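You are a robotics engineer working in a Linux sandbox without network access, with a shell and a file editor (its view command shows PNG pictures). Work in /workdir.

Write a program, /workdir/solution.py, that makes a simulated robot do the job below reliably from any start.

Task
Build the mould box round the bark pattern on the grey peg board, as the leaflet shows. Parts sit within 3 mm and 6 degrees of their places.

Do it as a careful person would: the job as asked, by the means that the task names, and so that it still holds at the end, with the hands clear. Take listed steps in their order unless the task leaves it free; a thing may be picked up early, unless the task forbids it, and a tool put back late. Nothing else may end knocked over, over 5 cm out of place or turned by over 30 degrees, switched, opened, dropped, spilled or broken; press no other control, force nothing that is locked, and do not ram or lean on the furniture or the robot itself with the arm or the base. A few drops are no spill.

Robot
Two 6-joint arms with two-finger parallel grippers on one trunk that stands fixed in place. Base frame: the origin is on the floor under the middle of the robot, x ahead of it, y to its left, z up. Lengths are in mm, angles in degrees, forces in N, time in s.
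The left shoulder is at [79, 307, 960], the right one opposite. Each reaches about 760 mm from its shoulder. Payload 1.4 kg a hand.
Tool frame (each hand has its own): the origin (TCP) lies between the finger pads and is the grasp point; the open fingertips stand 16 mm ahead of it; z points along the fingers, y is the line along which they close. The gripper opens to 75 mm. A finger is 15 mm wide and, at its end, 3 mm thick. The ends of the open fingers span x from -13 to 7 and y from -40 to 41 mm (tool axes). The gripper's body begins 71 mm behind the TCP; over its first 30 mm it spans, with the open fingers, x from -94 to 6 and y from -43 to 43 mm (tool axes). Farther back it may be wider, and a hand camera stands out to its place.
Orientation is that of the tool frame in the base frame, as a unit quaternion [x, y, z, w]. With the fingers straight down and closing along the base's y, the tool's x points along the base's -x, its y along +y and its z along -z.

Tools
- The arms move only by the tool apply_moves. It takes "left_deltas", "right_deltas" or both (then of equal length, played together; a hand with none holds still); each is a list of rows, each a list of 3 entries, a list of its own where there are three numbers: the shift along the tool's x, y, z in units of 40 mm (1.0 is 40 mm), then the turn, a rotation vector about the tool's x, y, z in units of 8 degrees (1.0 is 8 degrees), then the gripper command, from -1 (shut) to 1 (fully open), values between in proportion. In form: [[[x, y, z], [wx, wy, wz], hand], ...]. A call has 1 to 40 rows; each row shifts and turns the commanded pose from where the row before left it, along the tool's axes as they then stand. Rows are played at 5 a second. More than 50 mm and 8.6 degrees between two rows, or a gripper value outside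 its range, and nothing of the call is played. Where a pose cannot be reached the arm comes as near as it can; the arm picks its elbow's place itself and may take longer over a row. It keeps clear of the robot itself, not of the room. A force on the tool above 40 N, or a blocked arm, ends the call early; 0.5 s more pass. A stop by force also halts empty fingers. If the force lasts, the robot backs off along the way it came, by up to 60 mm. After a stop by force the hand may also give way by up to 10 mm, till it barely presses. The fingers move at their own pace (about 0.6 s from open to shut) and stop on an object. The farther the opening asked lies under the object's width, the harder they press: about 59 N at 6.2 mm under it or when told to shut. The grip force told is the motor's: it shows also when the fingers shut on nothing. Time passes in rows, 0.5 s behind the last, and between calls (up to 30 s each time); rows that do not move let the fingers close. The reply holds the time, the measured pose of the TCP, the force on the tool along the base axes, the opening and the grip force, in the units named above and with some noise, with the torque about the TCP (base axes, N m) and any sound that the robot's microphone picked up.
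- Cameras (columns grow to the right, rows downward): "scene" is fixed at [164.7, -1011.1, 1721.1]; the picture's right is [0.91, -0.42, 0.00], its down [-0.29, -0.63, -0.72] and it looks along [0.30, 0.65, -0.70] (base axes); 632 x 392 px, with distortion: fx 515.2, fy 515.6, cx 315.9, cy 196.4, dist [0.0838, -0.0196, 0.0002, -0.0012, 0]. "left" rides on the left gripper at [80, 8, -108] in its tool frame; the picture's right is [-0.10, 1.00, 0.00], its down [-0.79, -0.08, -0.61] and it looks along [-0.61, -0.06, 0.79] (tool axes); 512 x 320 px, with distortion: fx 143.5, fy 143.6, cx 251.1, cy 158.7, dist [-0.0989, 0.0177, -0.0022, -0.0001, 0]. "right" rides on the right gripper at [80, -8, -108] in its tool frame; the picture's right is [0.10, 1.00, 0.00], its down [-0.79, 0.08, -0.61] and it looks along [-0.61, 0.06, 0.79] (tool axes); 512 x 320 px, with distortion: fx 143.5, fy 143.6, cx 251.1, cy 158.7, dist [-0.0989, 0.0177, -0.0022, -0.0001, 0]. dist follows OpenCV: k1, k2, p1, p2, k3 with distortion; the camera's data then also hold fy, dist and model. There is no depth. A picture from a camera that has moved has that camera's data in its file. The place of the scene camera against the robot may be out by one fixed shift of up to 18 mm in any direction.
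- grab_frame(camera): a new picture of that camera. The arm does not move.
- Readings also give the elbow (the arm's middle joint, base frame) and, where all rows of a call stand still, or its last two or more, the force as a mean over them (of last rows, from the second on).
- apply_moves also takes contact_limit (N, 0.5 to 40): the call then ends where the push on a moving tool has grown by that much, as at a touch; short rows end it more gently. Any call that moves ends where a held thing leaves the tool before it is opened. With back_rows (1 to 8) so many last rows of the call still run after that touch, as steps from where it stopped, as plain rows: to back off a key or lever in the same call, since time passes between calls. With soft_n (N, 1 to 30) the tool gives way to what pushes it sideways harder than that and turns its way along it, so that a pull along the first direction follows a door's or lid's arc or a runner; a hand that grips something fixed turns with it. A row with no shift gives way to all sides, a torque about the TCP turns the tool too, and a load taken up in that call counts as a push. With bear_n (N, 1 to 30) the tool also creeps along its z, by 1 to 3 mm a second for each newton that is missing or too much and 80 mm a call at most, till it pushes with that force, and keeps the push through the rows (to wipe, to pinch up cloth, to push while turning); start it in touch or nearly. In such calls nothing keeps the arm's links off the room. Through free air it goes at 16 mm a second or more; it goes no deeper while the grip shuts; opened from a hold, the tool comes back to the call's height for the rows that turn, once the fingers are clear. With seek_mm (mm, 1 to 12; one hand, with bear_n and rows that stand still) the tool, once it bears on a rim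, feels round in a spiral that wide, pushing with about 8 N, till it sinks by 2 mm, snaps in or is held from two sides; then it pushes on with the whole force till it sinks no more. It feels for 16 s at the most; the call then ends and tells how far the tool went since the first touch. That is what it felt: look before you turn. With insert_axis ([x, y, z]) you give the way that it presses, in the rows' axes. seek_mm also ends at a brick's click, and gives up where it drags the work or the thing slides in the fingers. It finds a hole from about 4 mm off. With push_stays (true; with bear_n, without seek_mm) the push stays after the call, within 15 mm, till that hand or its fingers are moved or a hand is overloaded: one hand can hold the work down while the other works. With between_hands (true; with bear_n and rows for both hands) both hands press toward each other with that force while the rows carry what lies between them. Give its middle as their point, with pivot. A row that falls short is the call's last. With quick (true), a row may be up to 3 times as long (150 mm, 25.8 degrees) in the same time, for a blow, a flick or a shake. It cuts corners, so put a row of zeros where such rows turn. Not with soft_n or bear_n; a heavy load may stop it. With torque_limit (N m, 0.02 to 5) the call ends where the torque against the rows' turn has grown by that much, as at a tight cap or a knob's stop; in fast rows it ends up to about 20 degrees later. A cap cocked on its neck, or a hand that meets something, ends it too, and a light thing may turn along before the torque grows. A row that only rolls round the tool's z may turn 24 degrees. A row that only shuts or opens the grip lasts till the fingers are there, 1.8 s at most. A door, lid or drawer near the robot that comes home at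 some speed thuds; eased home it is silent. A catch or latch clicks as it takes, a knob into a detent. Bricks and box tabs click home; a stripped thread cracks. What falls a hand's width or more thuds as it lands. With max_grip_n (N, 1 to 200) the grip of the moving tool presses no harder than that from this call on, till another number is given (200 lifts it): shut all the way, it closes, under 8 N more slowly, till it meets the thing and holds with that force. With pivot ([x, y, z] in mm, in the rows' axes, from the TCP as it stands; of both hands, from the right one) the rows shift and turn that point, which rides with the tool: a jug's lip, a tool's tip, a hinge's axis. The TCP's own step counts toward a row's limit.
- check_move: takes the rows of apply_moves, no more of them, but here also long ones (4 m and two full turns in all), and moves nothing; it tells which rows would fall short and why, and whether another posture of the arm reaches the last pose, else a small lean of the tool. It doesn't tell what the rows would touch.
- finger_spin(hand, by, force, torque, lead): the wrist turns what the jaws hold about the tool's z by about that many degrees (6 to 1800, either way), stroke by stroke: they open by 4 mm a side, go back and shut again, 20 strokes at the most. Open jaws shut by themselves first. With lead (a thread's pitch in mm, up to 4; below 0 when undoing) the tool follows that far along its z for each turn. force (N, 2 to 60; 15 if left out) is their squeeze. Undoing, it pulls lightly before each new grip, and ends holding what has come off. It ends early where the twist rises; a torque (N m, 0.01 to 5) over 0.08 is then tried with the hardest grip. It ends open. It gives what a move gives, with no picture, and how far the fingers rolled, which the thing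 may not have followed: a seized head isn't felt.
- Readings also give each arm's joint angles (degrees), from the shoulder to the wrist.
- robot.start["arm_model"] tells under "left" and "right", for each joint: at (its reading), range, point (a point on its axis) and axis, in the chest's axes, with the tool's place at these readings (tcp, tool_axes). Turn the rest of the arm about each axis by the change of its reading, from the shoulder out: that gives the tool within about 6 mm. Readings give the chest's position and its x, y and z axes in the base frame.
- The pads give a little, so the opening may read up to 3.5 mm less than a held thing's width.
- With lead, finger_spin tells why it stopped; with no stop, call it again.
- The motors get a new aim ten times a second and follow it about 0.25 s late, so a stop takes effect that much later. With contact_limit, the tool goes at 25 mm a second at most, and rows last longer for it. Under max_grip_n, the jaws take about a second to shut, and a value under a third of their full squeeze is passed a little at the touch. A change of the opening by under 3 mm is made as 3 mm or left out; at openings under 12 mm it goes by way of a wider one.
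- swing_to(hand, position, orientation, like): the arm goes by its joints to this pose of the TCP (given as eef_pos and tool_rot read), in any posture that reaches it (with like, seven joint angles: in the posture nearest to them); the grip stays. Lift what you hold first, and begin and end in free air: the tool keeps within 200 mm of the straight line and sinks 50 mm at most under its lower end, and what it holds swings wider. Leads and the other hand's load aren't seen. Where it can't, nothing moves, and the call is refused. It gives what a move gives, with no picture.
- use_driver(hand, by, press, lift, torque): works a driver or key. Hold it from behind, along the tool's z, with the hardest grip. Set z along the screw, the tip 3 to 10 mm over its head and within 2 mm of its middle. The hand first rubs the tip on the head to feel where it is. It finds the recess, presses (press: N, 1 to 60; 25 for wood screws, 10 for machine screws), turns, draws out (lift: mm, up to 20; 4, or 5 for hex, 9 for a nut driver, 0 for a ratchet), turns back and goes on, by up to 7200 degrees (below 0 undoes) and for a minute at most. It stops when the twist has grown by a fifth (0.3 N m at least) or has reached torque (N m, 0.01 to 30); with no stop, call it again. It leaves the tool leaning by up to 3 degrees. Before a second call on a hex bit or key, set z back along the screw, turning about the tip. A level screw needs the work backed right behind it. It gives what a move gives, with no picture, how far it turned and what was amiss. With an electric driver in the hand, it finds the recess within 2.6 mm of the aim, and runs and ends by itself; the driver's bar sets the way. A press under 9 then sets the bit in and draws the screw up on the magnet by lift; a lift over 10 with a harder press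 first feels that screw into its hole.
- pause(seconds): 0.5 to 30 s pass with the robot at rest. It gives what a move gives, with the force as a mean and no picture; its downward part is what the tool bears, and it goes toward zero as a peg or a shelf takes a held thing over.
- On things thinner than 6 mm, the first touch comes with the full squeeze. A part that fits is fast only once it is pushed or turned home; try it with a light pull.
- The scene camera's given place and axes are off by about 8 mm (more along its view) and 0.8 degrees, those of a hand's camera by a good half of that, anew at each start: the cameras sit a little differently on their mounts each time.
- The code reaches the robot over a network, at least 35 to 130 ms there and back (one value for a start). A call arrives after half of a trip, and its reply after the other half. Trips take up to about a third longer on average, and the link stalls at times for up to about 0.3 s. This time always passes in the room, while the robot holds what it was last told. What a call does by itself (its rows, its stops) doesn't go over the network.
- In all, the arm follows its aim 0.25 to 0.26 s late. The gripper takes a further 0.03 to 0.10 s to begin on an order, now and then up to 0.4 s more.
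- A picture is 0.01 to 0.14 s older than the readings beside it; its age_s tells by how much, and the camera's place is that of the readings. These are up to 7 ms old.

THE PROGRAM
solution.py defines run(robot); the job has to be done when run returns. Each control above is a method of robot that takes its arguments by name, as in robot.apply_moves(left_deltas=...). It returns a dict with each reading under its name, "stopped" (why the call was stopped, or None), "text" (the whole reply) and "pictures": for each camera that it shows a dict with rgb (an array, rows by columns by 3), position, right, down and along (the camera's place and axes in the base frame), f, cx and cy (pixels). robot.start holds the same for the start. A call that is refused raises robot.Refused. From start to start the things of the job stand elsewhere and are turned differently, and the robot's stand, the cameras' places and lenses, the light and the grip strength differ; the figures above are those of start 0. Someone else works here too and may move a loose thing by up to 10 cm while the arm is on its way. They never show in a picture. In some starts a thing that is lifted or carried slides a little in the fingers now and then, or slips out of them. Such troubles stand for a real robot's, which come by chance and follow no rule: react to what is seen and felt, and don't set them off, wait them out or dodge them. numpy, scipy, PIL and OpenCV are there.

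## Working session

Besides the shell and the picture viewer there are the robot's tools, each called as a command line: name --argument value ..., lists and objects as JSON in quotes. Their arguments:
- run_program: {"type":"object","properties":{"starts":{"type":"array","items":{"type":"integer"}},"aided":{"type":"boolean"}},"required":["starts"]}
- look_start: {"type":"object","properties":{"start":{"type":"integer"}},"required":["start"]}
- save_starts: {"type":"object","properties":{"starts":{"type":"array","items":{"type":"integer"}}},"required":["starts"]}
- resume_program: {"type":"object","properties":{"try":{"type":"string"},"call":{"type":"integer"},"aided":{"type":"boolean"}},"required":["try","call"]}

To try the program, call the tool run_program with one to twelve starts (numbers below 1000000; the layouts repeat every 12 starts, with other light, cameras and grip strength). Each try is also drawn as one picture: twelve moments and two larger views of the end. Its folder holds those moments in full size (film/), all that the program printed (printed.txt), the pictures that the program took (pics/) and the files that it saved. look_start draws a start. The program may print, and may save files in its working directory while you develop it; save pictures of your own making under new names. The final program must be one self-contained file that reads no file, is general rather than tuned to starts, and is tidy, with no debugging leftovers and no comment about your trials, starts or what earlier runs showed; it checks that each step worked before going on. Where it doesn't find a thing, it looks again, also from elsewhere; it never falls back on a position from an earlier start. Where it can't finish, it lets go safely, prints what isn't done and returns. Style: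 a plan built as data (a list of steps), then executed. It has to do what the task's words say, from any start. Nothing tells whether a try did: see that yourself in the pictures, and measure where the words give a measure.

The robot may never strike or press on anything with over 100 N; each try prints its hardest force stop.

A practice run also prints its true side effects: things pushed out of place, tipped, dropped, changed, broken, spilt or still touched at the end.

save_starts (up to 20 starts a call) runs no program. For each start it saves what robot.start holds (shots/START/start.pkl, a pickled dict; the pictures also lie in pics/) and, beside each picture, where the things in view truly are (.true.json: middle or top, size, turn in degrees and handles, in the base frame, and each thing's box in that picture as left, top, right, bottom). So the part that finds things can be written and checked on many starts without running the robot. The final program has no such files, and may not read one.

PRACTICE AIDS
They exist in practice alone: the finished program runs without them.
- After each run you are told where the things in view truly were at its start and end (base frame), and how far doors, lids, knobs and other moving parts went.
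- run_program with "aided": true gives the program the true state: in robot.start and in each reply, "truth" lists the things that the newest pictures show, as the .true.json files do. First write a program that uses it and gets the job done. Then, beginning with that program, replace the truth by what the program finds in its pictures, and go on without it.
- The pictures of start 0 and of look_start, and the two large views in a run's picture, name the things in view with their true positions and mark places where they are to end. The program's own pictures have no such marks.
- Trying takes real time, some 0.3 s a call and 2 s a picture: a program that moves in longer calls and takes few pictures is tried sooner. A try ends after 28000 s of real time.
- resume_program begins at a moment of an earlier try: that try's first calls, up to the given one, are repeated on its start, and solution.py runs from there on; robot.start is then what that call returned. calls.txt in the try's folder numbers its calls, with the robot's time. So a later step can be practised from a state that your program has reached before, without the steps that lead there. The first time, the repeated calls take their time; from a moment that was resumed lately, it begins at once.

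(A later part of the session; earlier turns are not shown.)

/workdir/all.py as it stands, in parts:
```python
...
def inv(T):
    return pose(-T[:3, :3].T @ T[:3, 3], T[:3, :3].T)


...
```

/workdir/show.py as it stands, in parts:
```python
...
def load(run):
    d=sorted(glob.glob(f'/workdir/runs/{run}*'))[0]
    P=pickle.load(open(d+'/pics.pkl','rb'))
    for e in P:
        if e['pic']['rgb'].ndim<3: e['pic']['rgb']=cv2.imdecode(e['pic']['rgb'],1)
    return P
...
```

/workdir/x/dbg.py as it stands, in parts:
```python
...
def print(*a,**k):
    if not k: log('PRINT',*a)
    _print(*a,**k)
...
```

```bash
cd /workdir && export OMP_NUM_THREADS=1 OPENBLAS_NUM_THREADS=1 && grep -n "PICK post10" -A32 runs/019_start37/debug.txt | head -48 | cut -c1-200; python3 show.py 019_start37 110:post 111:post:0 111:post:1 111:post:2; cat > t.py <<'E'
from show import *
P=load('019_start37')
for i in range(44,94,2): e=P[i];print(i,e['h'],e['joints'],e['lag'],(e['camera']@inv(e['mount']))[:3,3])
E
python3 t.py | tail -26; grep -c PICK runs/019_start47/debug.txt; grep "PICK\|ADOPT\|pressed" runs/019_start47/debug.txt | cut -c1-170 | tail -n +16 | awk '{print}' | grep -v "pressed" 
```

```text
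71:[187 288s] PICK post10 right [ 586.8 -529.2  738.8] yaw -52 tilt 0 pitch 30>30 tcp [ 0.  0. 36.] cost 2.3 -> [ 310.1 -204.7  760.7] yaw -16 tilt 0 seat
72-[194 308s]   pic 41 r post10:0.60   
73-[197 311s]   pic 42 r post10:0.50   
74-[199 314s]   settled [-0.4  0.  -1.6] rot [ 0.  -0.3 -0.1] 
75-[200 316s]   hold 29.7 [-0.4  0.  -1.2  0.1  0.4  0.2]
76-[203 319s]   pic 43 r post10:0.52  inhand [-0.1  0.  -2.1 -0.3  0.3  0.1] err [ 2.5 -0.6  2.1] tilt 1/2
77-[208 330s]   watch (array([419.3, -42.1, 866.5]), '245')
78-[211 331s]   pic 44 r board0:0.83,0.76 post10:0.50,0.80  inhand [-0.  -0.  -2.1 -0.3  0.7 -0. ] err [-0.1 -1.2  1.4] tilt 1/1
79-[215 336s]   pic 46 r board0:0.82,0.73 post10:0.52,0.78  inhand [ 0.  -0.1 -2.1 -0.3  0.7 -0. ] err [ 0.4 -0.7  1.3] tilt 1/1
80-[226 349s]   settled [-0.5 -0.3 -1.7] rot [ 0.3 -0.2 -0.2] 
81-[227 351s]   pressed [-0.3 -0.2 -0.2] lag [-0.2  0.2  0.1 -0.7 -0.3 -0.3] F [-0.6, 1.1, 2.9] open 29.7
82-[228 352s]    !! None ["right hand out of reach, approached as far as the arm can: row 2 (row 2: the arm would meet the robot's body; short by 4.0 mm and 0.0 degrees)"]
83-[228 352s]   pressed [-0.4 -0.1 18.7] lag [-0.3  4.3  1.7 -6.3 -0.4  0.2] F [0.2, -0.6, 0.8] open 29.7
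84-[231 353s]   pic 48 r board0:0.82,0.77 post10:0.54,0.68  inhand [ 0.1  0.  -2.2 -0.3  1.  -0.1] err [ 0.1 -1.8  0.8] tilt 0/0
85-[236 357s]   pic 50 r board0:0.81,0.76 post10:0.49,0.82  inhand [ 0.  -0.  -2.1 -0.2  1.  -0.1] err [-0.2 -1.7  0.9] tilt 0/1
86-[237 360s]   settled [2.2 1.7 8.6] rot [-0.5 -0.5  0.2] STRAINED
87-[238 362s]   pressed [-0.6 -0.5  3.4] lag [ 0.   4.8  1.8 -6.6  0.3  0.6] F [0.9, 0.8, 1.1] open 29.7
88-[239 362s]    !! None ["right hand out of reach, approached as far as the arm can: row 1 (row 1: the arm would meet the robot's body; short by 4.0 mm and 0.0 degrees)"]
89-[239 362s]   pressed [-0.2 -0.3 23.9] lag [  0.   10.7   3.  -13.    0.3   0.8] F [0.1, -0.3, 0.9] open 29.7
90-[242 364s]   pic 52 r board0:0.83,0.77 post10:0.56,0.72  inhand [ 0.1 -0.  -2.1 -0.3  1.1  0. ] err [ 0.4 -0.9  1. ] tilt 1/1
91-[247 368s]   pic 54 r board0:0.81,0.76 post10:0.52,0.85  inhand [ 0.1 -0.1 -2.1 -0.3  1.1  0. ] err [ 0.2 -0.8  1.3] tilt 0/1
92-[248 371s]   settled [-1.1 -0.8  0.4] rot [-0.2 -0.  -0.1] STRAINED
93-[249 372s]   pressed [-1.5 -0.1  3.4] lag [  0.1  11.2   3.5 -14.1   0.5   0.9] F [0.8, -1.0, 1.5] open 29.7
94-[250 373s]    !! None ["right hand out of reach, approached as far as the arm can: row 1 (row 1: the arm would meet the robot's body; short by 4.0 mm and 0.0 degrees)"]
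95-[250 373s]   pressed [-1.8  1.  23.4] lag [ -0.3  17.    4.9 -21.    0.5  -0.4] F [1.5, -0.6, 1.2] open 29.7
96-[253 374s]   pic 56 r board0:0.81,0.79 post10:0.56,0.68  inhand [ 0.  -0.  -2.1 -0.4  1.2  0.1] err [ 0.4 -1.1  0.5] tilt 0/1
97-[258 380s]    votes post11 [ 0.  -4.  -4.   0.8 -4.  -4.  -4.  -4. ]
98-[258 380s]   pic 58 r board0:0.83,0.77 post10:0.53,0.77  inhand [ 0.  -0.1 -2.1 -0.3  1.1  0. ] err [-0.2 -1.6  0.9] tilt 0/1
99-[259 382s]   settled [46.6 26.3 24.8] rot [-4.4 -5.1  2.5] STRAINED
100-[260 386s]   pressed [ 1.9  1.5 11.9] lag [ -0.6  16.    6.  -20.5  -0.1  -0.7] F [2.2, 2.3, 0.0] open 29.7
101-[263 387s]    votes post11 [0. 0. 0. 0. 0. 0. 0. 0.]
102-[263 387s]   pic 60 r board0:0.81,0.74 post10:0.57,0.74  inhand [ 0.  -0.  -2.  -0.4  1.1  0. ] err [ 0.3 -1.3  1.1] tilt 1/2
103-[268 393s]   pic 62 r board0:0.80,0.76 post10:0.54,0.77  inhand [-0.  -0.1 -2.1 -0.3  1.1  0. ] err [-0.4 -1.8  1.2] tilt 1/1
--
138:[358 517s] PICK post10 right [420.2   1.  739.3] yaw 15 tilt 1 pitch 14>15 tcp [ 0.  0. 36.] cost 1.5 -> [ 310.  -205.   760.8] yaw -16 tilt 0 seat
139-[365 535s]   pic 94 r board0:0.71 post10:0.56   
140-[368 538s]   pic 95 r board0:0.70 post10:0.55   
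141-[373 544s]   settled [-0.8  0.4  0.3] rot [-0.4 -0.4  0. ] 
142-[374 545s]   hold 29.7 [-0.4 -0.9  0.5  0.5  0.3  0. ]
143-[377 548s]   pic 96 r board0:0.66 *post11:0.26 post10:0.57 *post12:0.33  inhand [-0.1  0.   0.8  0.3  0.3 -0.2] err [-1.6  0.4  1.7] tilt 1/1
144-[382 558s]   watch (array([419.4, -40.1, 866.4]), '245')
145-[385 560s]   pic 97 r board0:0.85,0.78 post10:0.58,0.80  inhand [-0.4 -0.1  1.1  0.1  0.3 -0.4] err [-0.6 -1.4  1.3] tilt 0/0
146-[389 564s]   pic 99 r board0:0.87,0.78 post10:0.65,0.77  inhand [-0.3 -0.   1.1  0.2  0.2 -0.5] err [-0.3 -1.8  0.4] tilt 1/1
147-[394 571s]   settled [ 0.5 -0.  -0. ] rot [ 0.1 -0.4  0. ] 
148-[395 572s]   pressed [-1.   0.9 -0.4] lag [-0.3  0.5  0.1 -0.4 -0.3 -0.4] F [-0.6, 0.0, 2.6] open 29.7
149-[396 574s]   pressed [-0.5 -0.2  9.4] lag [-0.1  2.3  1.  -3.   0.1 -0.1] F [-4.6, 0.0, 12.9] open 29.7
150-[402 579s]   pic 101 r board0:0.88,0.81 post10:0.51,0.68   
151-[402 579s]   SEATED post10 [-0.5  0.1  1.   0.2  0.3  0.2]
44 right [ 28.11 -10.4  135.58  33.11  20.43  36.61] [ 0.15 -0.74  0.17 -0.92  0.58  0.19] [ 307.99 -205.74  893.31]
46 right [ 28.38   0.09 145.85  12.57  21.3   37.  ] [ 0.22  0.37  0.01 -0.75  0.59  0.14] [ 308.61 -207.37  820.36]
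48 right [ 28.41   3.71 147.65   6.45  21.37  36.91] [-0.25  4.34  1.72 -6.32 -0.43  0.24] [ 311.05 -205.31  804.02]
50 right [ 28.65  -3.46 143.55  17.75  21.65  36.75] [ 0.08  1.95  1.61 -4.96  0.38  0.37] [ 310.81 -205.97  841.13]
52 right [ 28.68   1.93 148.1    6.89  21.57  36.85] [  0.05  10.7    3.04 -12.95   0.32   0.77] [ 310.59 -205.5   809.24]
54 right [ 28.49  -2.75 145.51  14.39  21.55  36.49] [ -0.03   9.48   4.23 -13.62   0.01   0.79] [ 309.55 -206.26  832.59]
56 right [ 28.8    1.98 147.81   7.51  21.77  37.16] [ -0.32  17.05   4.94 -20.98   0.54  -0.3 ] [ 310.4  -205.36  809.64]
58 right [ 28.88  -5.28 146.16  16.5   21.75  37.37] [ -0.43  14.89   6.9  -21.3    0.02  -0.74] [ 302.8  -207.74  838.02]
60 right [ 28.47   0.5  146.91   8.88  21.61  36.72] [ -0.57  16.07   6.02 -20.51  -0.11  -0.71] [ 314.25 -203.69  818.21]
62 right [ 28.85  -6.14 146.85  16.55  21.85  38.15] [ -0.38  14.92   7.05 -21.32   0.32  -0.34] [ 300.64 -209.78  838.36]
64 right [ 29.63   0.19 147.31   8.63  21.56  37.1 ] [ -0.4   16.28   5.98 -20.46  -0.11  -0.52] [ 311.65 -199.69  818.14]
66 right [ 29.47  -6.   146.81  16.38  21.7   37.4 ] [ -0.92  15.11   6.83 -21.5    0.41  -0.66] [ 299.82 -206.14  838.2 ]
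68 right [ 29.48   0.69 146.89   8.3   21.98  37.99] [ -0.31  15.91   5.76 -20.11   0.19  -0.09] [ 315.39 -199.34  818.38]
70 right [ 28.9   -6.45 146.97  16.45  21.7   37.31] [ -0.82  14.98   7.07 -21.6   -0.27  -0.93] [ 299.95 -208.67  839.07]
72 right [ 29.1    0.5  147.03   8.1   21.69  37.89] [ -0.35  15.87   5.87 -20.6    0.33  -0.33] [ 315.64 -200.31  818.51]
74 right [ 28.99  -5.53 146.5   16.19  21.5   37.09] [ -0.75  14.86   6.8  -21.17   0.19  -0.64] [ 301.68 -206.76  837.76]
76 right [ 29.31   0.69 146.94   8.05  21.84  37.81] [ -0.31  15.96   5.46 -19.88   0.33  -0.04] [ 315.9  -199.33  818.39]
78 right [ 28.8   -6.81 147.39  16.49  21.59  37.38] [ -0.53  15.15   6.93 -21.55   0.24  -0.87] [ 298.33 -209.76  838.77]
80 right [ 28.51   0.21 147.23   8.79  21.91  38.31] [ -0.7   16.     5.91 -20.44   0.27  -0.53] [ 313.76 -203.89  818.3 ]
82 right [ 28.59  -5.78 146.48  16.92  21.48  37.18] [ -0.88  14.75   7.17 -21.73   0.04  -1.15] [ 300.46 -209.81  838.  ]
84 right [ 28.97   0.63 146.95   8.15  21.88  37.59] [ -0.37  15.93   5.71 -19.87   0.31  -0.22] [ 316.12 -201.35  818.39]
86 right [ 30.2   -6.09 147.06  15.95  21.98  37.86] [ -0.45  15.     6.54 -20.63   0.45  -0.27] [ 299.3  -204.19  837.95]
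88 right [ 29.23   0.72 146.78   8.43  22.02  38.61] [ -0.65  15.76   5.67 -19.89  -0.16  -0.32] [ 315.62 -198.79  818.52]
90 right [43.08 32.45 88.05 20.78 14.49 20.5 ] [-0.05 -0.06  0.45 -1.88 -0.3  -0.27] [455.54  36.55 897.29]
92 right [42.49 35.94 98.09 16.83 14.69 20.64] [-0.1  -0.87 -0.31  0.18  0.02  0.06] [424.55   0.67 816.79]
12
[115 163s] PICK post10 right [ 616.8 -385.2  738.2] yaw -119 tilt 0 pitch 30>30 tcp [ 0.  0. 36.] cost 2.2 -> [ 395.1 -107.9  760.3] yaw -65 tilt 0 seat
[156 226s] PICK post9 right [ 556.5 -342.   738.2] yaw -99 tilt 0 pitch 20>20 tcp [ 0.  0. 36.] cost 2.7 -> [ 545.6 -191.3  759.3] yaw 116 tilt 0 seat
[202 291s] PICK post11 right [ 647.7 -241.2  737.9] yaw -11 tilt 0 pitch 35>35 tcp [ 0.  0. 36.] cost 2.9 -> [ 455.2 -234.1  759.7] yaw 25 tilt 0 seat
[253 361s] PICK post12 right [ 698.7 -489.2  738.5] yaw 154 tilt 1 pitch 49>50 tcp [ 0.  0. 36.] cost 6.3 -> [485.  -65.1 759.4] yaw -155 tilt 0 seat
[304 427s] PICK notchedW4 right [508.2  29.3 743.9] yaw -1 tilt 0 pitch 30>30 tcp [ 0.  0. 34.] cost 2.8 -> [ 499.9 -212.5  759.5] yaw 25 tilt 0 seat
[352 488s] PICK notchedW3 left [510.  129.6 744.2] yaw -1 tilt 0 pitch 40>40 tcp [ 0.  0. 45.] cost 6.1 -> [439.9 -86.5 759.5] yaw 25 tilt 0 seat
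[402 553s] PICK longW2 left [510.8 180.3 744.7] yaw -1 tilt 1 pitch 35>35 tcp [ 0.  0. 47.] cost 4.1 -> [ 424.9 -171.5  760. ] yaw -65 tilt 0 seat
[450 612s] PICK longW1 left [509.1  79.3 744.4] yaw -1 tilt 0 pitch 45>45 tcp [ 0.  0. 47.] cost 5.6 -> [ 515.3 -128.1  759.7] yaw -65 tilt 0 seat
[490 663s] PICK bridge8 right [274.7 -84.3 739. ] yaw 76 tilt 0 pitch 15>15 tcp [-2.6  0.  20.7] cost 1.9 -> [ 470.1 -149.4  808.2] yaw -65 tilt 0 seat
[529 719s] PICK sprue13 right [ 325.  -351.7  738. ] yaw 155 tilt 0 pitch 15>15 tcp [ 2.1  0.  71.7] cost 2.6 -> [ 460.5 -129.5  778. ] yaw -155 tilt 0 seat
[699 890s] PICK vent14 right [ 486.9 -409.   743. ] yaw 112 tilt 0 pitch 15>15 tcp [ 0.   2.1 71.7] cost 2.8 -> [ 480.7 -170.1  779.5] yaw 101 tilt 0 seatTraceback (most recent call last):
  File "/workdir/show.py", line 32, in <module>
    fs=[f for f in e['fits'] if f[0].startswith(a[1])];fs.sort(key=lambda f:-f[3]);f=fs[int(a[2]) if len(a)>2 else 0];uv=f[4].astype(float)
                                                                                     ~~^^^^^^^^^^^^^^^^^^^^^^^^^^^^^^
IndexError: list index out of range
```

View /workdir/v/a.png

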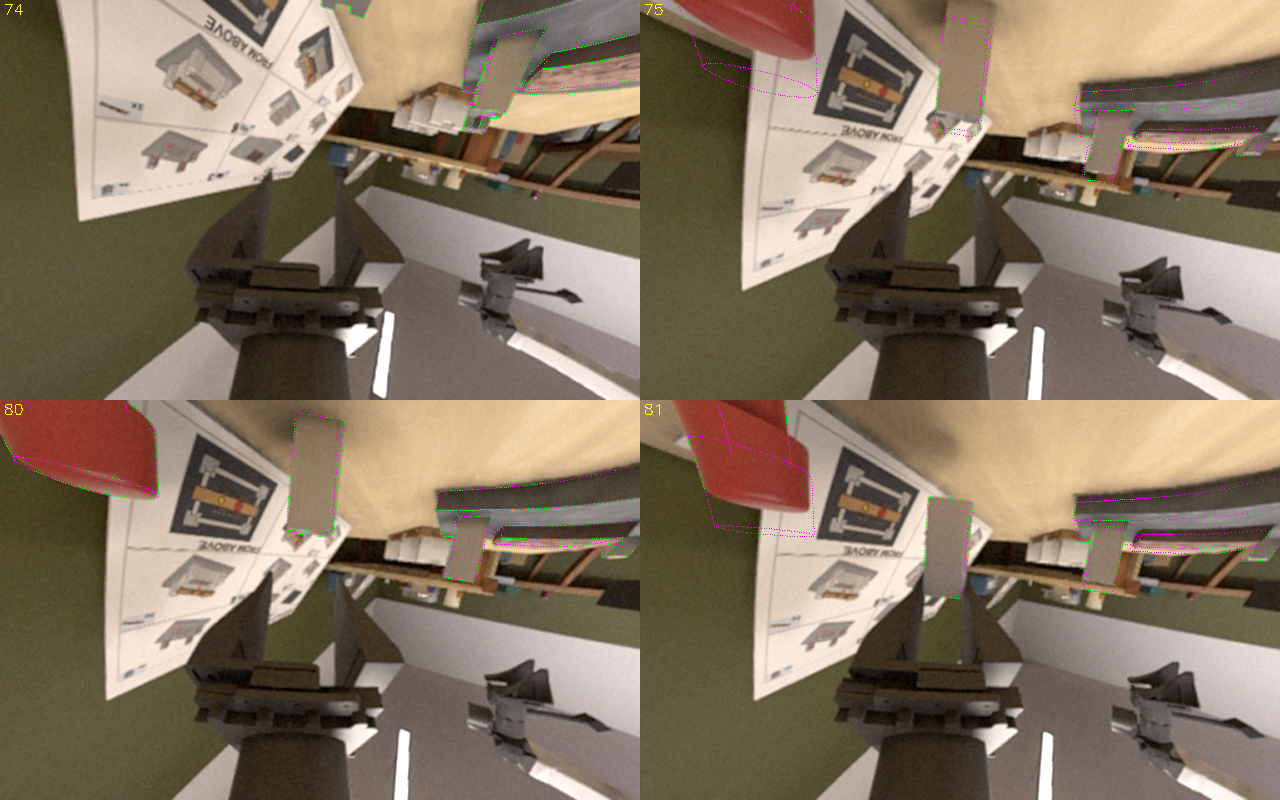

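```bash
cd /workdir && wc -l src/* && cat build.sh && cat src/a_geometry.py src/b_shapes.py
```

```text
   184 src/a_geometry.py
   216 src/b_shapes.py
   227 src/c_vision.py
   216 src/d_world.py
   163 src/e_arm.py
   178 src/f_eyes.py
   307 src/g_planning.py
   173 src/h_finding.py
    81 src/i_traffic.py
   378 src/j_job.py
  2123 total
#!/bin/bash
# usage: build.sh [extra files]
cd /workdir; cat src/*.py "$@" > solution.py; python3 -c "import ast;ast.parse(open('solution.py').read())"; wc -l solution.py
"""Builds the mould box of the leaflet on the peg board.

The hand cameras find the parts and fit edge models to them.  Every fit feeds one Kalman
filter that holds the poses of the parts and the errors of both arms, so the arms are
calibrated while they work.  Lengths are in mm and angles in degrees.
"""
from copy import copy
from dataclasses import dataclass, replace
from functools import cache
from itertools import product

import cv2
import numpy as np
from scipy.optimize import linear_sum_assignment
from scipy.spatial.transform import Rotation

# ---------------------------------------------------------------------------- poses

DEG = np.pi / 180
UP = np.array([0.0, 0.0, 1.0])
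EYE = np.eye(4)


class Failure(Exception):
    """An action did not have the result it should have."""


def rx(angle):
    c, s = np.cos(angle * DEG), np.sin(angle * DEG)
    return np.array([[1, 0, 0], [0, c, -s], [0, s, c]])


def ry(angle):
    c, s = np.cos(angle * DEG), np.sin(angle * DEG)
    return np.array([[c, 0, s], [0, 1, 0], [-s, 0, c]])


def rz(angle):
    c, s = np.cos(angle * DEG), np.sin(angle * DEG)
    return np.array([[c, -s, 0], [s, c, 0], [0, 0, 1]])


def pose(place=(0, 0, 0), turn=None):
    T = np.eye(4)
    T[:3, 3] = place
    if turn is not None:
        T[:3, :3] = turn
    return T


def inv(T):
    return pose(-T[:3, :3].T @ T[:3, 3], T[:3, :3].T)


def apply(T, points):
    return np.asarray(points, float) @ T[:3, :3].T + T[:3, 3]


def shifted(T, shift):
    """T moved along the axes of the frame it is given in."""
    return pose(T[:3, 3] + shift, T[:3, :3])


def raised(T, height):
    return shifted(T, height * UP)


def twist(v):
    """The pose for a shift v[:3] and a rotation vector v[3:]."""
    return pose(v[:3], cv2.Rodrigues(np.asarray(v[3:], float) * DEG)[0])


def untwist(T):
    return np.r_[T[:3, 3], Rotation.from_matrix(T[:3, :3]).as_rotvec() / DEG]


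def adjoint(T):
    """Maps a small twist in T's own frame to the frame T is given in."""
    A = np.zeros((6, 6))
    A[:3, :3] = A[3:, 3:] = T[:3, :3]
    A[:3, 3:] = np.cross(T[:3, 3], T[:3, :3].T).T * DEG
    return A


def between(A, B, part):
    return A @ twist(untwist(inv(A) @ B) * part)


def norm(v):
    return np.linalg.norm(v, axis=-1)


def unit(v):
    return v / (norm(v)[..., None] + 1e-12)


def wrapped(angle, period=360):
    return (angle + period / 2) % period - period / 2


def heading(v):
    return np.arctan2(v[..., 1], v[..., 0]) / DEG


def angle_between(a, b):
    return np.arccos(np.clip(unit(a) @ unit(b), -1, 1)) / DEG


def upright(T):
    return T[2, 2] > 0.8


def downward(yaw, pitch):
    """Tool axes for fingers that point down and lean by pitch toward the heading yaw."""
    return rz(yaw) @ ry(180 - pitch)


# ----------------------------------------------------------------------- kinematics

SIDE = {"right": -1, "left": 1}
UPPER_ARM, FOREARM, WRIST, SHOULDER_OUT, ELBOW_ZERO = 264.0, 252.24, 74.0, 20.0, 13.765
WRIST_TO_TCP = np.array([44.0, 0.0, 166.3])
JOINT_LOW = np.array([-140, -85, 14, -86, -84, -116])
JOINT_HIGH = np.array([140, 115, 170, 86, 84, 116])


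def shoulder(hand):
    return np.array([60.0, 300.0 * SIDE[hand], 960.0])


def joint_frames(hand, q):
    """A point on each joint's axis, the axes, and the tool's pose."""
    base, turret = shoulder(hand), rz(q[0])
    upper = base + SHOULDER_OUT * turret[:, 0]
    elbow = upper + UPPER_ARM * turret @ ry(q[1])[:, 2]
    fore = elbow + FOREARM * turret @ ry(q[1] + q[2] - ELBOW_ZERO)[:, 2]
    link = turret @ ry(q[1] + q[2] + q[3])
    wrist = fore + WRIST * link[:, 2]
    R = link @ rx(q[4]) @ rz(q[5])
    points = np.array([base, upper, elbow, fore, wrist, wrist])
    axes = np.array([UP, turret[:, 1], turret[:, 1], turret[:, 1], link[:, 0], R[:, 2]])
    return points, axes, pose(wrist + R @ WRIST_TO_TCP, R)


def forward(hand, q):
    return joint_frames(hand, q)[2]


def inverse(hand, T):
    """Joint angles for one or many tool poses, and the reach that is left over."""
    R = T[..., :3, :3]
    wrist = T[..., :3, 3] - R @ WRIST_TO_TCP - shoulder(hand)
    turret = heading(wrist)
    c, s = np.cos(turret * DEG)[..., None], np.sin(turret * DEG)[..., None]
    out, across = c * R[..., 0, :] + s * R[..., 1, :], c * R[..., 1, :] - s * R[..., 0, :]
    link = np.arctan2(out[..., 2], R[..., 2, 2]) % (2 * np.pi)
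    r = norm(wrist[..., :2]) - SHOULDER_OUT - WRIST * np.sin(link)
    z = wrist[..., 2] - WRIST * np.cos(link)
    span = np.hypot(r, z)
    bend = np.arccos(np.clip((span ** 2 - UPPER_ARM ** 2 - FOREARM ** 2) / (2 * UPPER_ARM * FOREARM), -1, 1))
    upper = np.arctan2(r, z) - np.arctan2(FOREARM * np.sin(bend), UPPER_ARM + FOREARM * np.cos(bend))
    elbow = bend + ELBOW_ZERO * DEG
    q = np.stack([turret * DEG, upper, elbow, link - upper - elbow, np.arcsin(np.clip(-across[..., 2], -1, 1)),
                  np.arctan2(across[..., 0], across[..., 1])], -1) / DEG
    return q, UPPER_ARM + FOREARM - span


def gravity_torques(points, axes, tool):
    R = tool[:3, :3]
    masses = np.array([1.3, 1.0, 0.45, 0.45, 0.35, 0.55])
    places = np.array([(points[1] + points[2]) / 2, (points[2] + points[3]) / 2, points[3], points[4],
                       points[4] + 30 * R[:, 2], points[4] + R @ [8, 0, 85]])
    carried = np.array([2, 3, 3, 4, 5, 6])[None] > np.arange(6)[:, None]
    levers = ((places[None] - points[:, None]) * (carried * masses)[..., None]).sum(1)
    return (np.cross(levers, -9.81e-3 * UP) * axes).sum(1)


def camera_mount(hand):
    s = SIDE[hand]
    u, _, vt = np.linalg.svd(np.array([[-0.0975 * s, 0.9952, 0], [-0.7865, -0.077 * s, -0.6128],
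                                       [-0.6098, -0.0597 * s, 0.7903]]).T)
    return pose([79.85, 7.85 * s, -107.85], u @ vt)


# --------------------------------------------------------------------------- shapes

CONVEX, CONCAVE, SMOOTH, DRAWN = range(4)


def rect(length, width, x=0.0, y=0.0):
    return np.array([[-1, -1], [1, -1], [1, 1], [-1, 1]]) * [length / 2, width / 2] + [x, y]


def circle(diameter, x=0.0, y=0.0, corners=16):
    a = np.arange(corners) * 2 * np.pi / corners
    return np.c_[np.cos(a), np.sin(a)] * diameter / 2 / np.sqrt(np.sinc(2 / corners)) + [x, y]


def prism(outline, z0, z1, trust=(1, 1, 1), smooth=False, frame=EYE):
    """Edges (start, end, two face normals, kind, trust); trust is for top, sides and foot."""
    P = np.array(outline, float)
    Q = np.roll(P, -1, 0)
    normals = unit(np.c_[(Q - P)[:, 1], (P - Q)[:, 0], np.zeros(len(P))])
    edges = []
    for i, n in enumerate(normals):
        kind = SMOOTH if smooth else CONCAVE if np.cross(normals[i - 1], n)[2] < 0 else CONVEX
        edges += [(np.r_[P[i], z1], np.r_[Q[i], z1], UP, n, CONVEX, trust[0]),
                  (np.r_[P[i], z0], np.r_[P[i], z1], normals[i - 1], n, kind, trust[1]),
                  (np.r_[P[i], z0], np.r_[Q[i], z0], -UP, n, CONVEX, trust[2])]
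    R = frame[:3, :3]
    return [(apply(frame, a), apply(frame, b), R @ m, R @ n, k, t) for a, b, m, n, k, t in edges if t]


def drawn(outline, z, trust=1.0, frame=EYE):
    """The edges of a mark on a face that looks along the frame's z."""
    P, out = apply(frame, np.c_[outline, np.full(len(outline), z)]), frame[:3, 2]
    return [(a, b, out, np.cross(unit(b - a), out), DRAWN, trust) for a, b in zip(P, np.roll(P, -1, 0))]


def box(length, width, z0, z1, x=0.0, y=0.0):
    return [[x - length / 2, y - width / 2, z0], [x + length / 2, y + width / 2, z1]]


class Shape:
    """Edges for the fit, boxes that stand for the body, and one box for its bulk."""

    def __init__(self, edges, boxes, bulk=None):
        self.start, self.end, self.face, self.other, self.kind, self.trust = map(np.array, zip(*edges))
        self.boxes = np.array(boxes, float)
        self.low, self.high = self.boxes[:, 0].min(0), self.boxes[:, 1].max(0)
        self.middle, self.bulk = (self.low + self.high) / 2, np.array(bulk or [self.low, self.high], float)
        self.corners = np.array(list(product(*zip(self.low, self.high))))
        self.skin = np.concatenate([box_points(b, 9) for b in self.boxes])

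    def resting(self, turn):
        """The pose in which it lies, turned so, on the origin; and its size then."""
        low, high = np.sort(list(product(*self.bulk.T)) @ turn.T, 0)[[0, -1]]
        return pose(-np.r_[(low + high)[:2] / 2, low[2]], turn), np.round(high - low, 1)


def joined(shapes_and_poses):
    """One shape from several that stand square to each other."""
    edges, boxes = [], []
    for shape, T in shapes_and_poses:
        R = T[:3, :3]
        edges += zip(apply(T, shape.start), apply(T, shape.end), shape.face @ R.T, shape.other @ R.T, shape.kind, shape.trust)
        boxes += list(np.sort(apply(pose(T[:3, 3], rz(90 * round(heading(R[:, 0]) / 90))), shape.boxes), 1))
    return Shape(edges, boxes)


def box_points(limits, step):
    """Points on the faces of a box."""
    lines = [np.linspace(a, b, int(np.ceil((b - a) / step)) + 1) for a, b in zip(*limits)]
    P = np.stack(np.meshgrid(*lines), -1).reshape(-1, 3)
    return P[(np.isclose(P, limits[0]) | np.isclose(P, limits[1])).any(1)]


def distance(points, T, boxes):
    """How far each point lies outside the boxes of a shape at T."""
    local = apply(inv(T), points)[:, None]
    outside = np.maximum(boxes[:, 0] - local, local - boxes[:, 1])
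    return (norm(np.maximum(outside, 0)) + np.minimum(outside.max(-1), 0)).min(1)


BOARD_TOP, NOTCH_BOTTOM, LUG, PIN_NECK = 22.0, 54.0, 6.0, 51.0
PEGS = [(-70, -50), (70, -50), (70, 50), (-70, 50)]
SPRUE_HOLE, VENT_HOLE = -22.0, 24.0


def board_shape():
    edges, boxes = prism(rect(210, 169.6), 3.6, BOARD_TOP, (1, 1, 0.5)), [box(210, 170, 3.6, BOARD_TOP)]
    for x, y in PEGS:
        edges += prism(rect(9.5, 9.5, x, y), BOARD_TOP, 43.6, (0.4, 0.6, 0.3))
        boxes.append(box(10, 10, BOARD_TOP, 44, x, y))
    return Shape(edges, boxes, box(210, 170, 0, BOARD_TOP))


def post_shape():
    """The grooves open toward +x and +y."""
    outline = [(-12.6, -15), (15, -15), (15, -5), (8, -5), (8, 5), (15, 5), (15, 15), (5, 15), (5, 8), (-5, 8),
               (-5, 15), (-15, 15), (-15, -12.6)]
    boxes = [[[-14.5, -14.5, 0], [8, 8, 66]], [[-12, -15, 0], [15, -5, 66]], [[-15, -12, 0], [-5, 15, 66]],
             [[5, 5, 0], [15, 15, 66]]]
    socket = drawn(rect(11, 11), 0, 2.0, pose(turn=rx(180)))
    return Shape(prism(outline, 0, 66, (1, 0.6, 0.4)) + socket, boxes)


def notched_wall_shape():
    n, z = 12.6, NOTCH_BOTTOM
    outline = [(-41, 0), (41, 0), (41, 62), (n, 62), (n, z), (-n, z), (-n, 62), (-41, 62)]
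    boxes = [box(82, 9, 0, z), [[-41, -4.5, z - 1], [-n, 4.5, 62]], [[n, -4.5, z - 1], [41, 4.5, 62]]]
    return Shape(prism(outline, -4.5, 4.5, frame=pose(turn=rx(90))), boxes)


def bridge_shape():
    edges = prism(rect(164, 24), LUG, 20, (1, 1, 0.6)) + drawn(circle(20.8, SPRUE_HOLE), 20)
    edges += drawn(circle(12.3, SPRUE_HOLE), 20, 1.5) + drawn(circle(6.4, VENT_HOLE), 20, 1.5)
    return Shape(edges, [box(164, 24, LUG, 20), box(6, 20, 0, LUG, -79), box(6, 20, 0, LUG, 79)])


def pin_shape(head, shaft, taper):
    edges = prism(circle(head), PIN_NECK, 68, smooth=True)
    edges += prism(circle(shaft), taper, PIN_NECK, (0, 1, 0), smooth=True)
    boxes = [box(head * 0.7, head * 0.7, PIN_NECK, 68), box(shaft * 0.7, shaft * 0.7, 0, PIN_NECK + 1)]
    return Shape(edges, boxes, box(head * 0.85, head * 0.85, 0, 68))


def plain_shape(length, width, height):
    return Shape(prism(rect(length, width), 0, height, (1, 1, 0.6)), [box(length, width, 0, height)])


SHAPES = {"board": board_shape(), "pattern": plain_shape(76, 52, 13.4), "post": post_shape(),
          "long wall": plain_shape(122, 9, 62), "notched wall": notched_wall_shape(), "bridge": bridge_shape(),
          "sprue pin": pin_shape(21.3, 11, 14), "vent pin": pin_shape(13.5, 5.5, 6),
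          "pin block": plain_shape(120, 50, 36), "rack": plain_shape(194, 110, 19.5)}

SIDES = rx(0), rx(90), ry(90), ry(-90), rx(-90), rx(180)


@dataclass
class Looks:
    """How many there are of a kind; lightness, blueness and redness of its upper face, with their deviations;
    the least turn about z that leaves it looking the same; the sides it may lie on; its height in its holder."""
    count: int
    colour: tuple
    deviation: tuple
    turn: int
    sides: tuple = SIDES[:1]
    holder: float = 0.0

    def match(self, colour):
        light = np.maximum(colour[..., 0], 0.05)
        off = np.stack([np.log(light / self.colour[0]), colour[..., 1] / light - self.colour[1],
                        colour[..., 2] / light - self.colour[2]], -1) / self.deviation
        return 1 / (1 + (norm(off) / 2) ** 4)


LOOKS = {
    "board": Looks(1, (0.62, 0.48, 0), (0.2, 0.07, 0.05), 180),
    "long wall": Looks(2, (1.42, 0.35, 0), (0.17, 0.07, 0.05), 180, SIDES[:3], 6),
    "notched wall": Looks(2, (1.42, 0.35, 0), (0.17, 0.07, 0.05), 180, SIDES, 6),
    "rack": Looks(1, (0.48, -0.3, 0.17), (0.3, 0.1, 0.05), 180),
    "pattern": Looks(1, (0.63, 0.02, 0.25), (0.25, 0.08, 0.06), 180),
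    "pin block": Looks(1, (0.71, -0.36, 0.18), (0.17, 0.08, 0.04), 180),
    "bridge": Looks(1, (1.02, -0.25, 0.09), (0.15, 0.07, 0.04), 360, SIDES[:2] + SIDES[4:]),
    "post": Looks(4, (0.85, 0.35, 0), (0.55, 0.09, 0.05), 360, SIDES),
    "sprue pin": Looks(1, (0.6, -0.85, 1.4), (0.4, 0.3, 0.4), 15, SIDES),
    "vent pin": Looks(1, (0.95, -0.68, -0.25), (0.35, 0.2, 0.09), 15, SIDES, 5),
}


@cache
def rests(kind):
    """A kind's poses on each of its sides, centred over the origin, grouped by the size they then have."""
    sizes, known = {}, set()
    for side, quarter in product(LOOKS[kind].sides, (0, 90, 180, 270)):
        T, size = SHAPES[kind].resting(rz(quarter) @ side)
        look = min(tuple(np.rint(9 * T[:3, :3] @ rz(angle)).ravel()) for angle in range(0, 360, LOOKS[kind].turn))
        if size[0] >= size[1] and look not in known:
            known.add(look)
            sizes.setdefault(tuple(size), []).append(T)
    return list(sizes.items())


@cache
def twins(kind):
    """The poses, in a kind's own frame, in which it fills the same room but looks different; its own comes first."""
    poses = rests(kind)[0][1]
    return [inv(poses[0]) @ T for T in poses]


# A finger's outline as its camera sees it: tool x, distance outward from the pad, tool z.
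FINGER_INNER = np.array([[-4.0, 0.3, 16.3], [-12.2, 0.2, 7.6], [-17.5, 0.4, 2.0], [-22.8, 0.8, -3.6],
                         [-30.8, 1.5, -11.7], [-38.2, 2.0, -20.6], [-42.5, 2.2, -26.8]])
FINGER_OUTER = np.array([[6.8, 2.6, 15.5], [6.9, 3.7, 7.2], [6.9, 4.9, -0.3], [7.0, 7.4, -10.7], [7.0, 9.0, -17.3],
                         [7.1, 12.9, -26.0], [7.1, 16.2, -34.0], [7.2, 21.1, -45.3], [7.3, 23.0, -53.3], [7.3, 24.2, -60.0]])


def finger_outlines(opening):
    return [[(line + [0, opening / 2, 0]) * [1, side, 1] for line in (FINGER_INNER, FINGER_OUTER)]
            for side in (-1, 1)]


def hand_boxes(opening):
    """Boxes that stand for a hand in another camera's way."""
    fingers = [box(8 - front, 2 * thick + opening, z0, z1, (front + 8) / 2)
               for front, thick, z0, z1 in ((-14, 5, 5, 18), (-26, 8, -8, 5), (-44, 14, -28, -8), (-80, 25, -71, -28))]
    return np.array(fingers + [box(104, 100, -210, -71, -44), box(60, 60, -150, -90, 80)])


def fingers_shape(opening):
    """The outline of both fingers, in the tool's frame."""
    toward, edges = unit(np.array([1.0, 0, -1])), []
    for side, (inner, outer) in zip((-1, 1), finger_outlines(opening)):
        for line, out in ((inner, -side), (outer[:-1], side)):
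            edges += [(a, b, toward, np.array([0, out, 0]), DRAWN, 1) for a, b in zip(line, line[1:])]
        edges.append((inner[0], outer[0], toward, UP, DRAWN, 1))
    return Shape(edges, [box(1, 1, 900, 901)])
```

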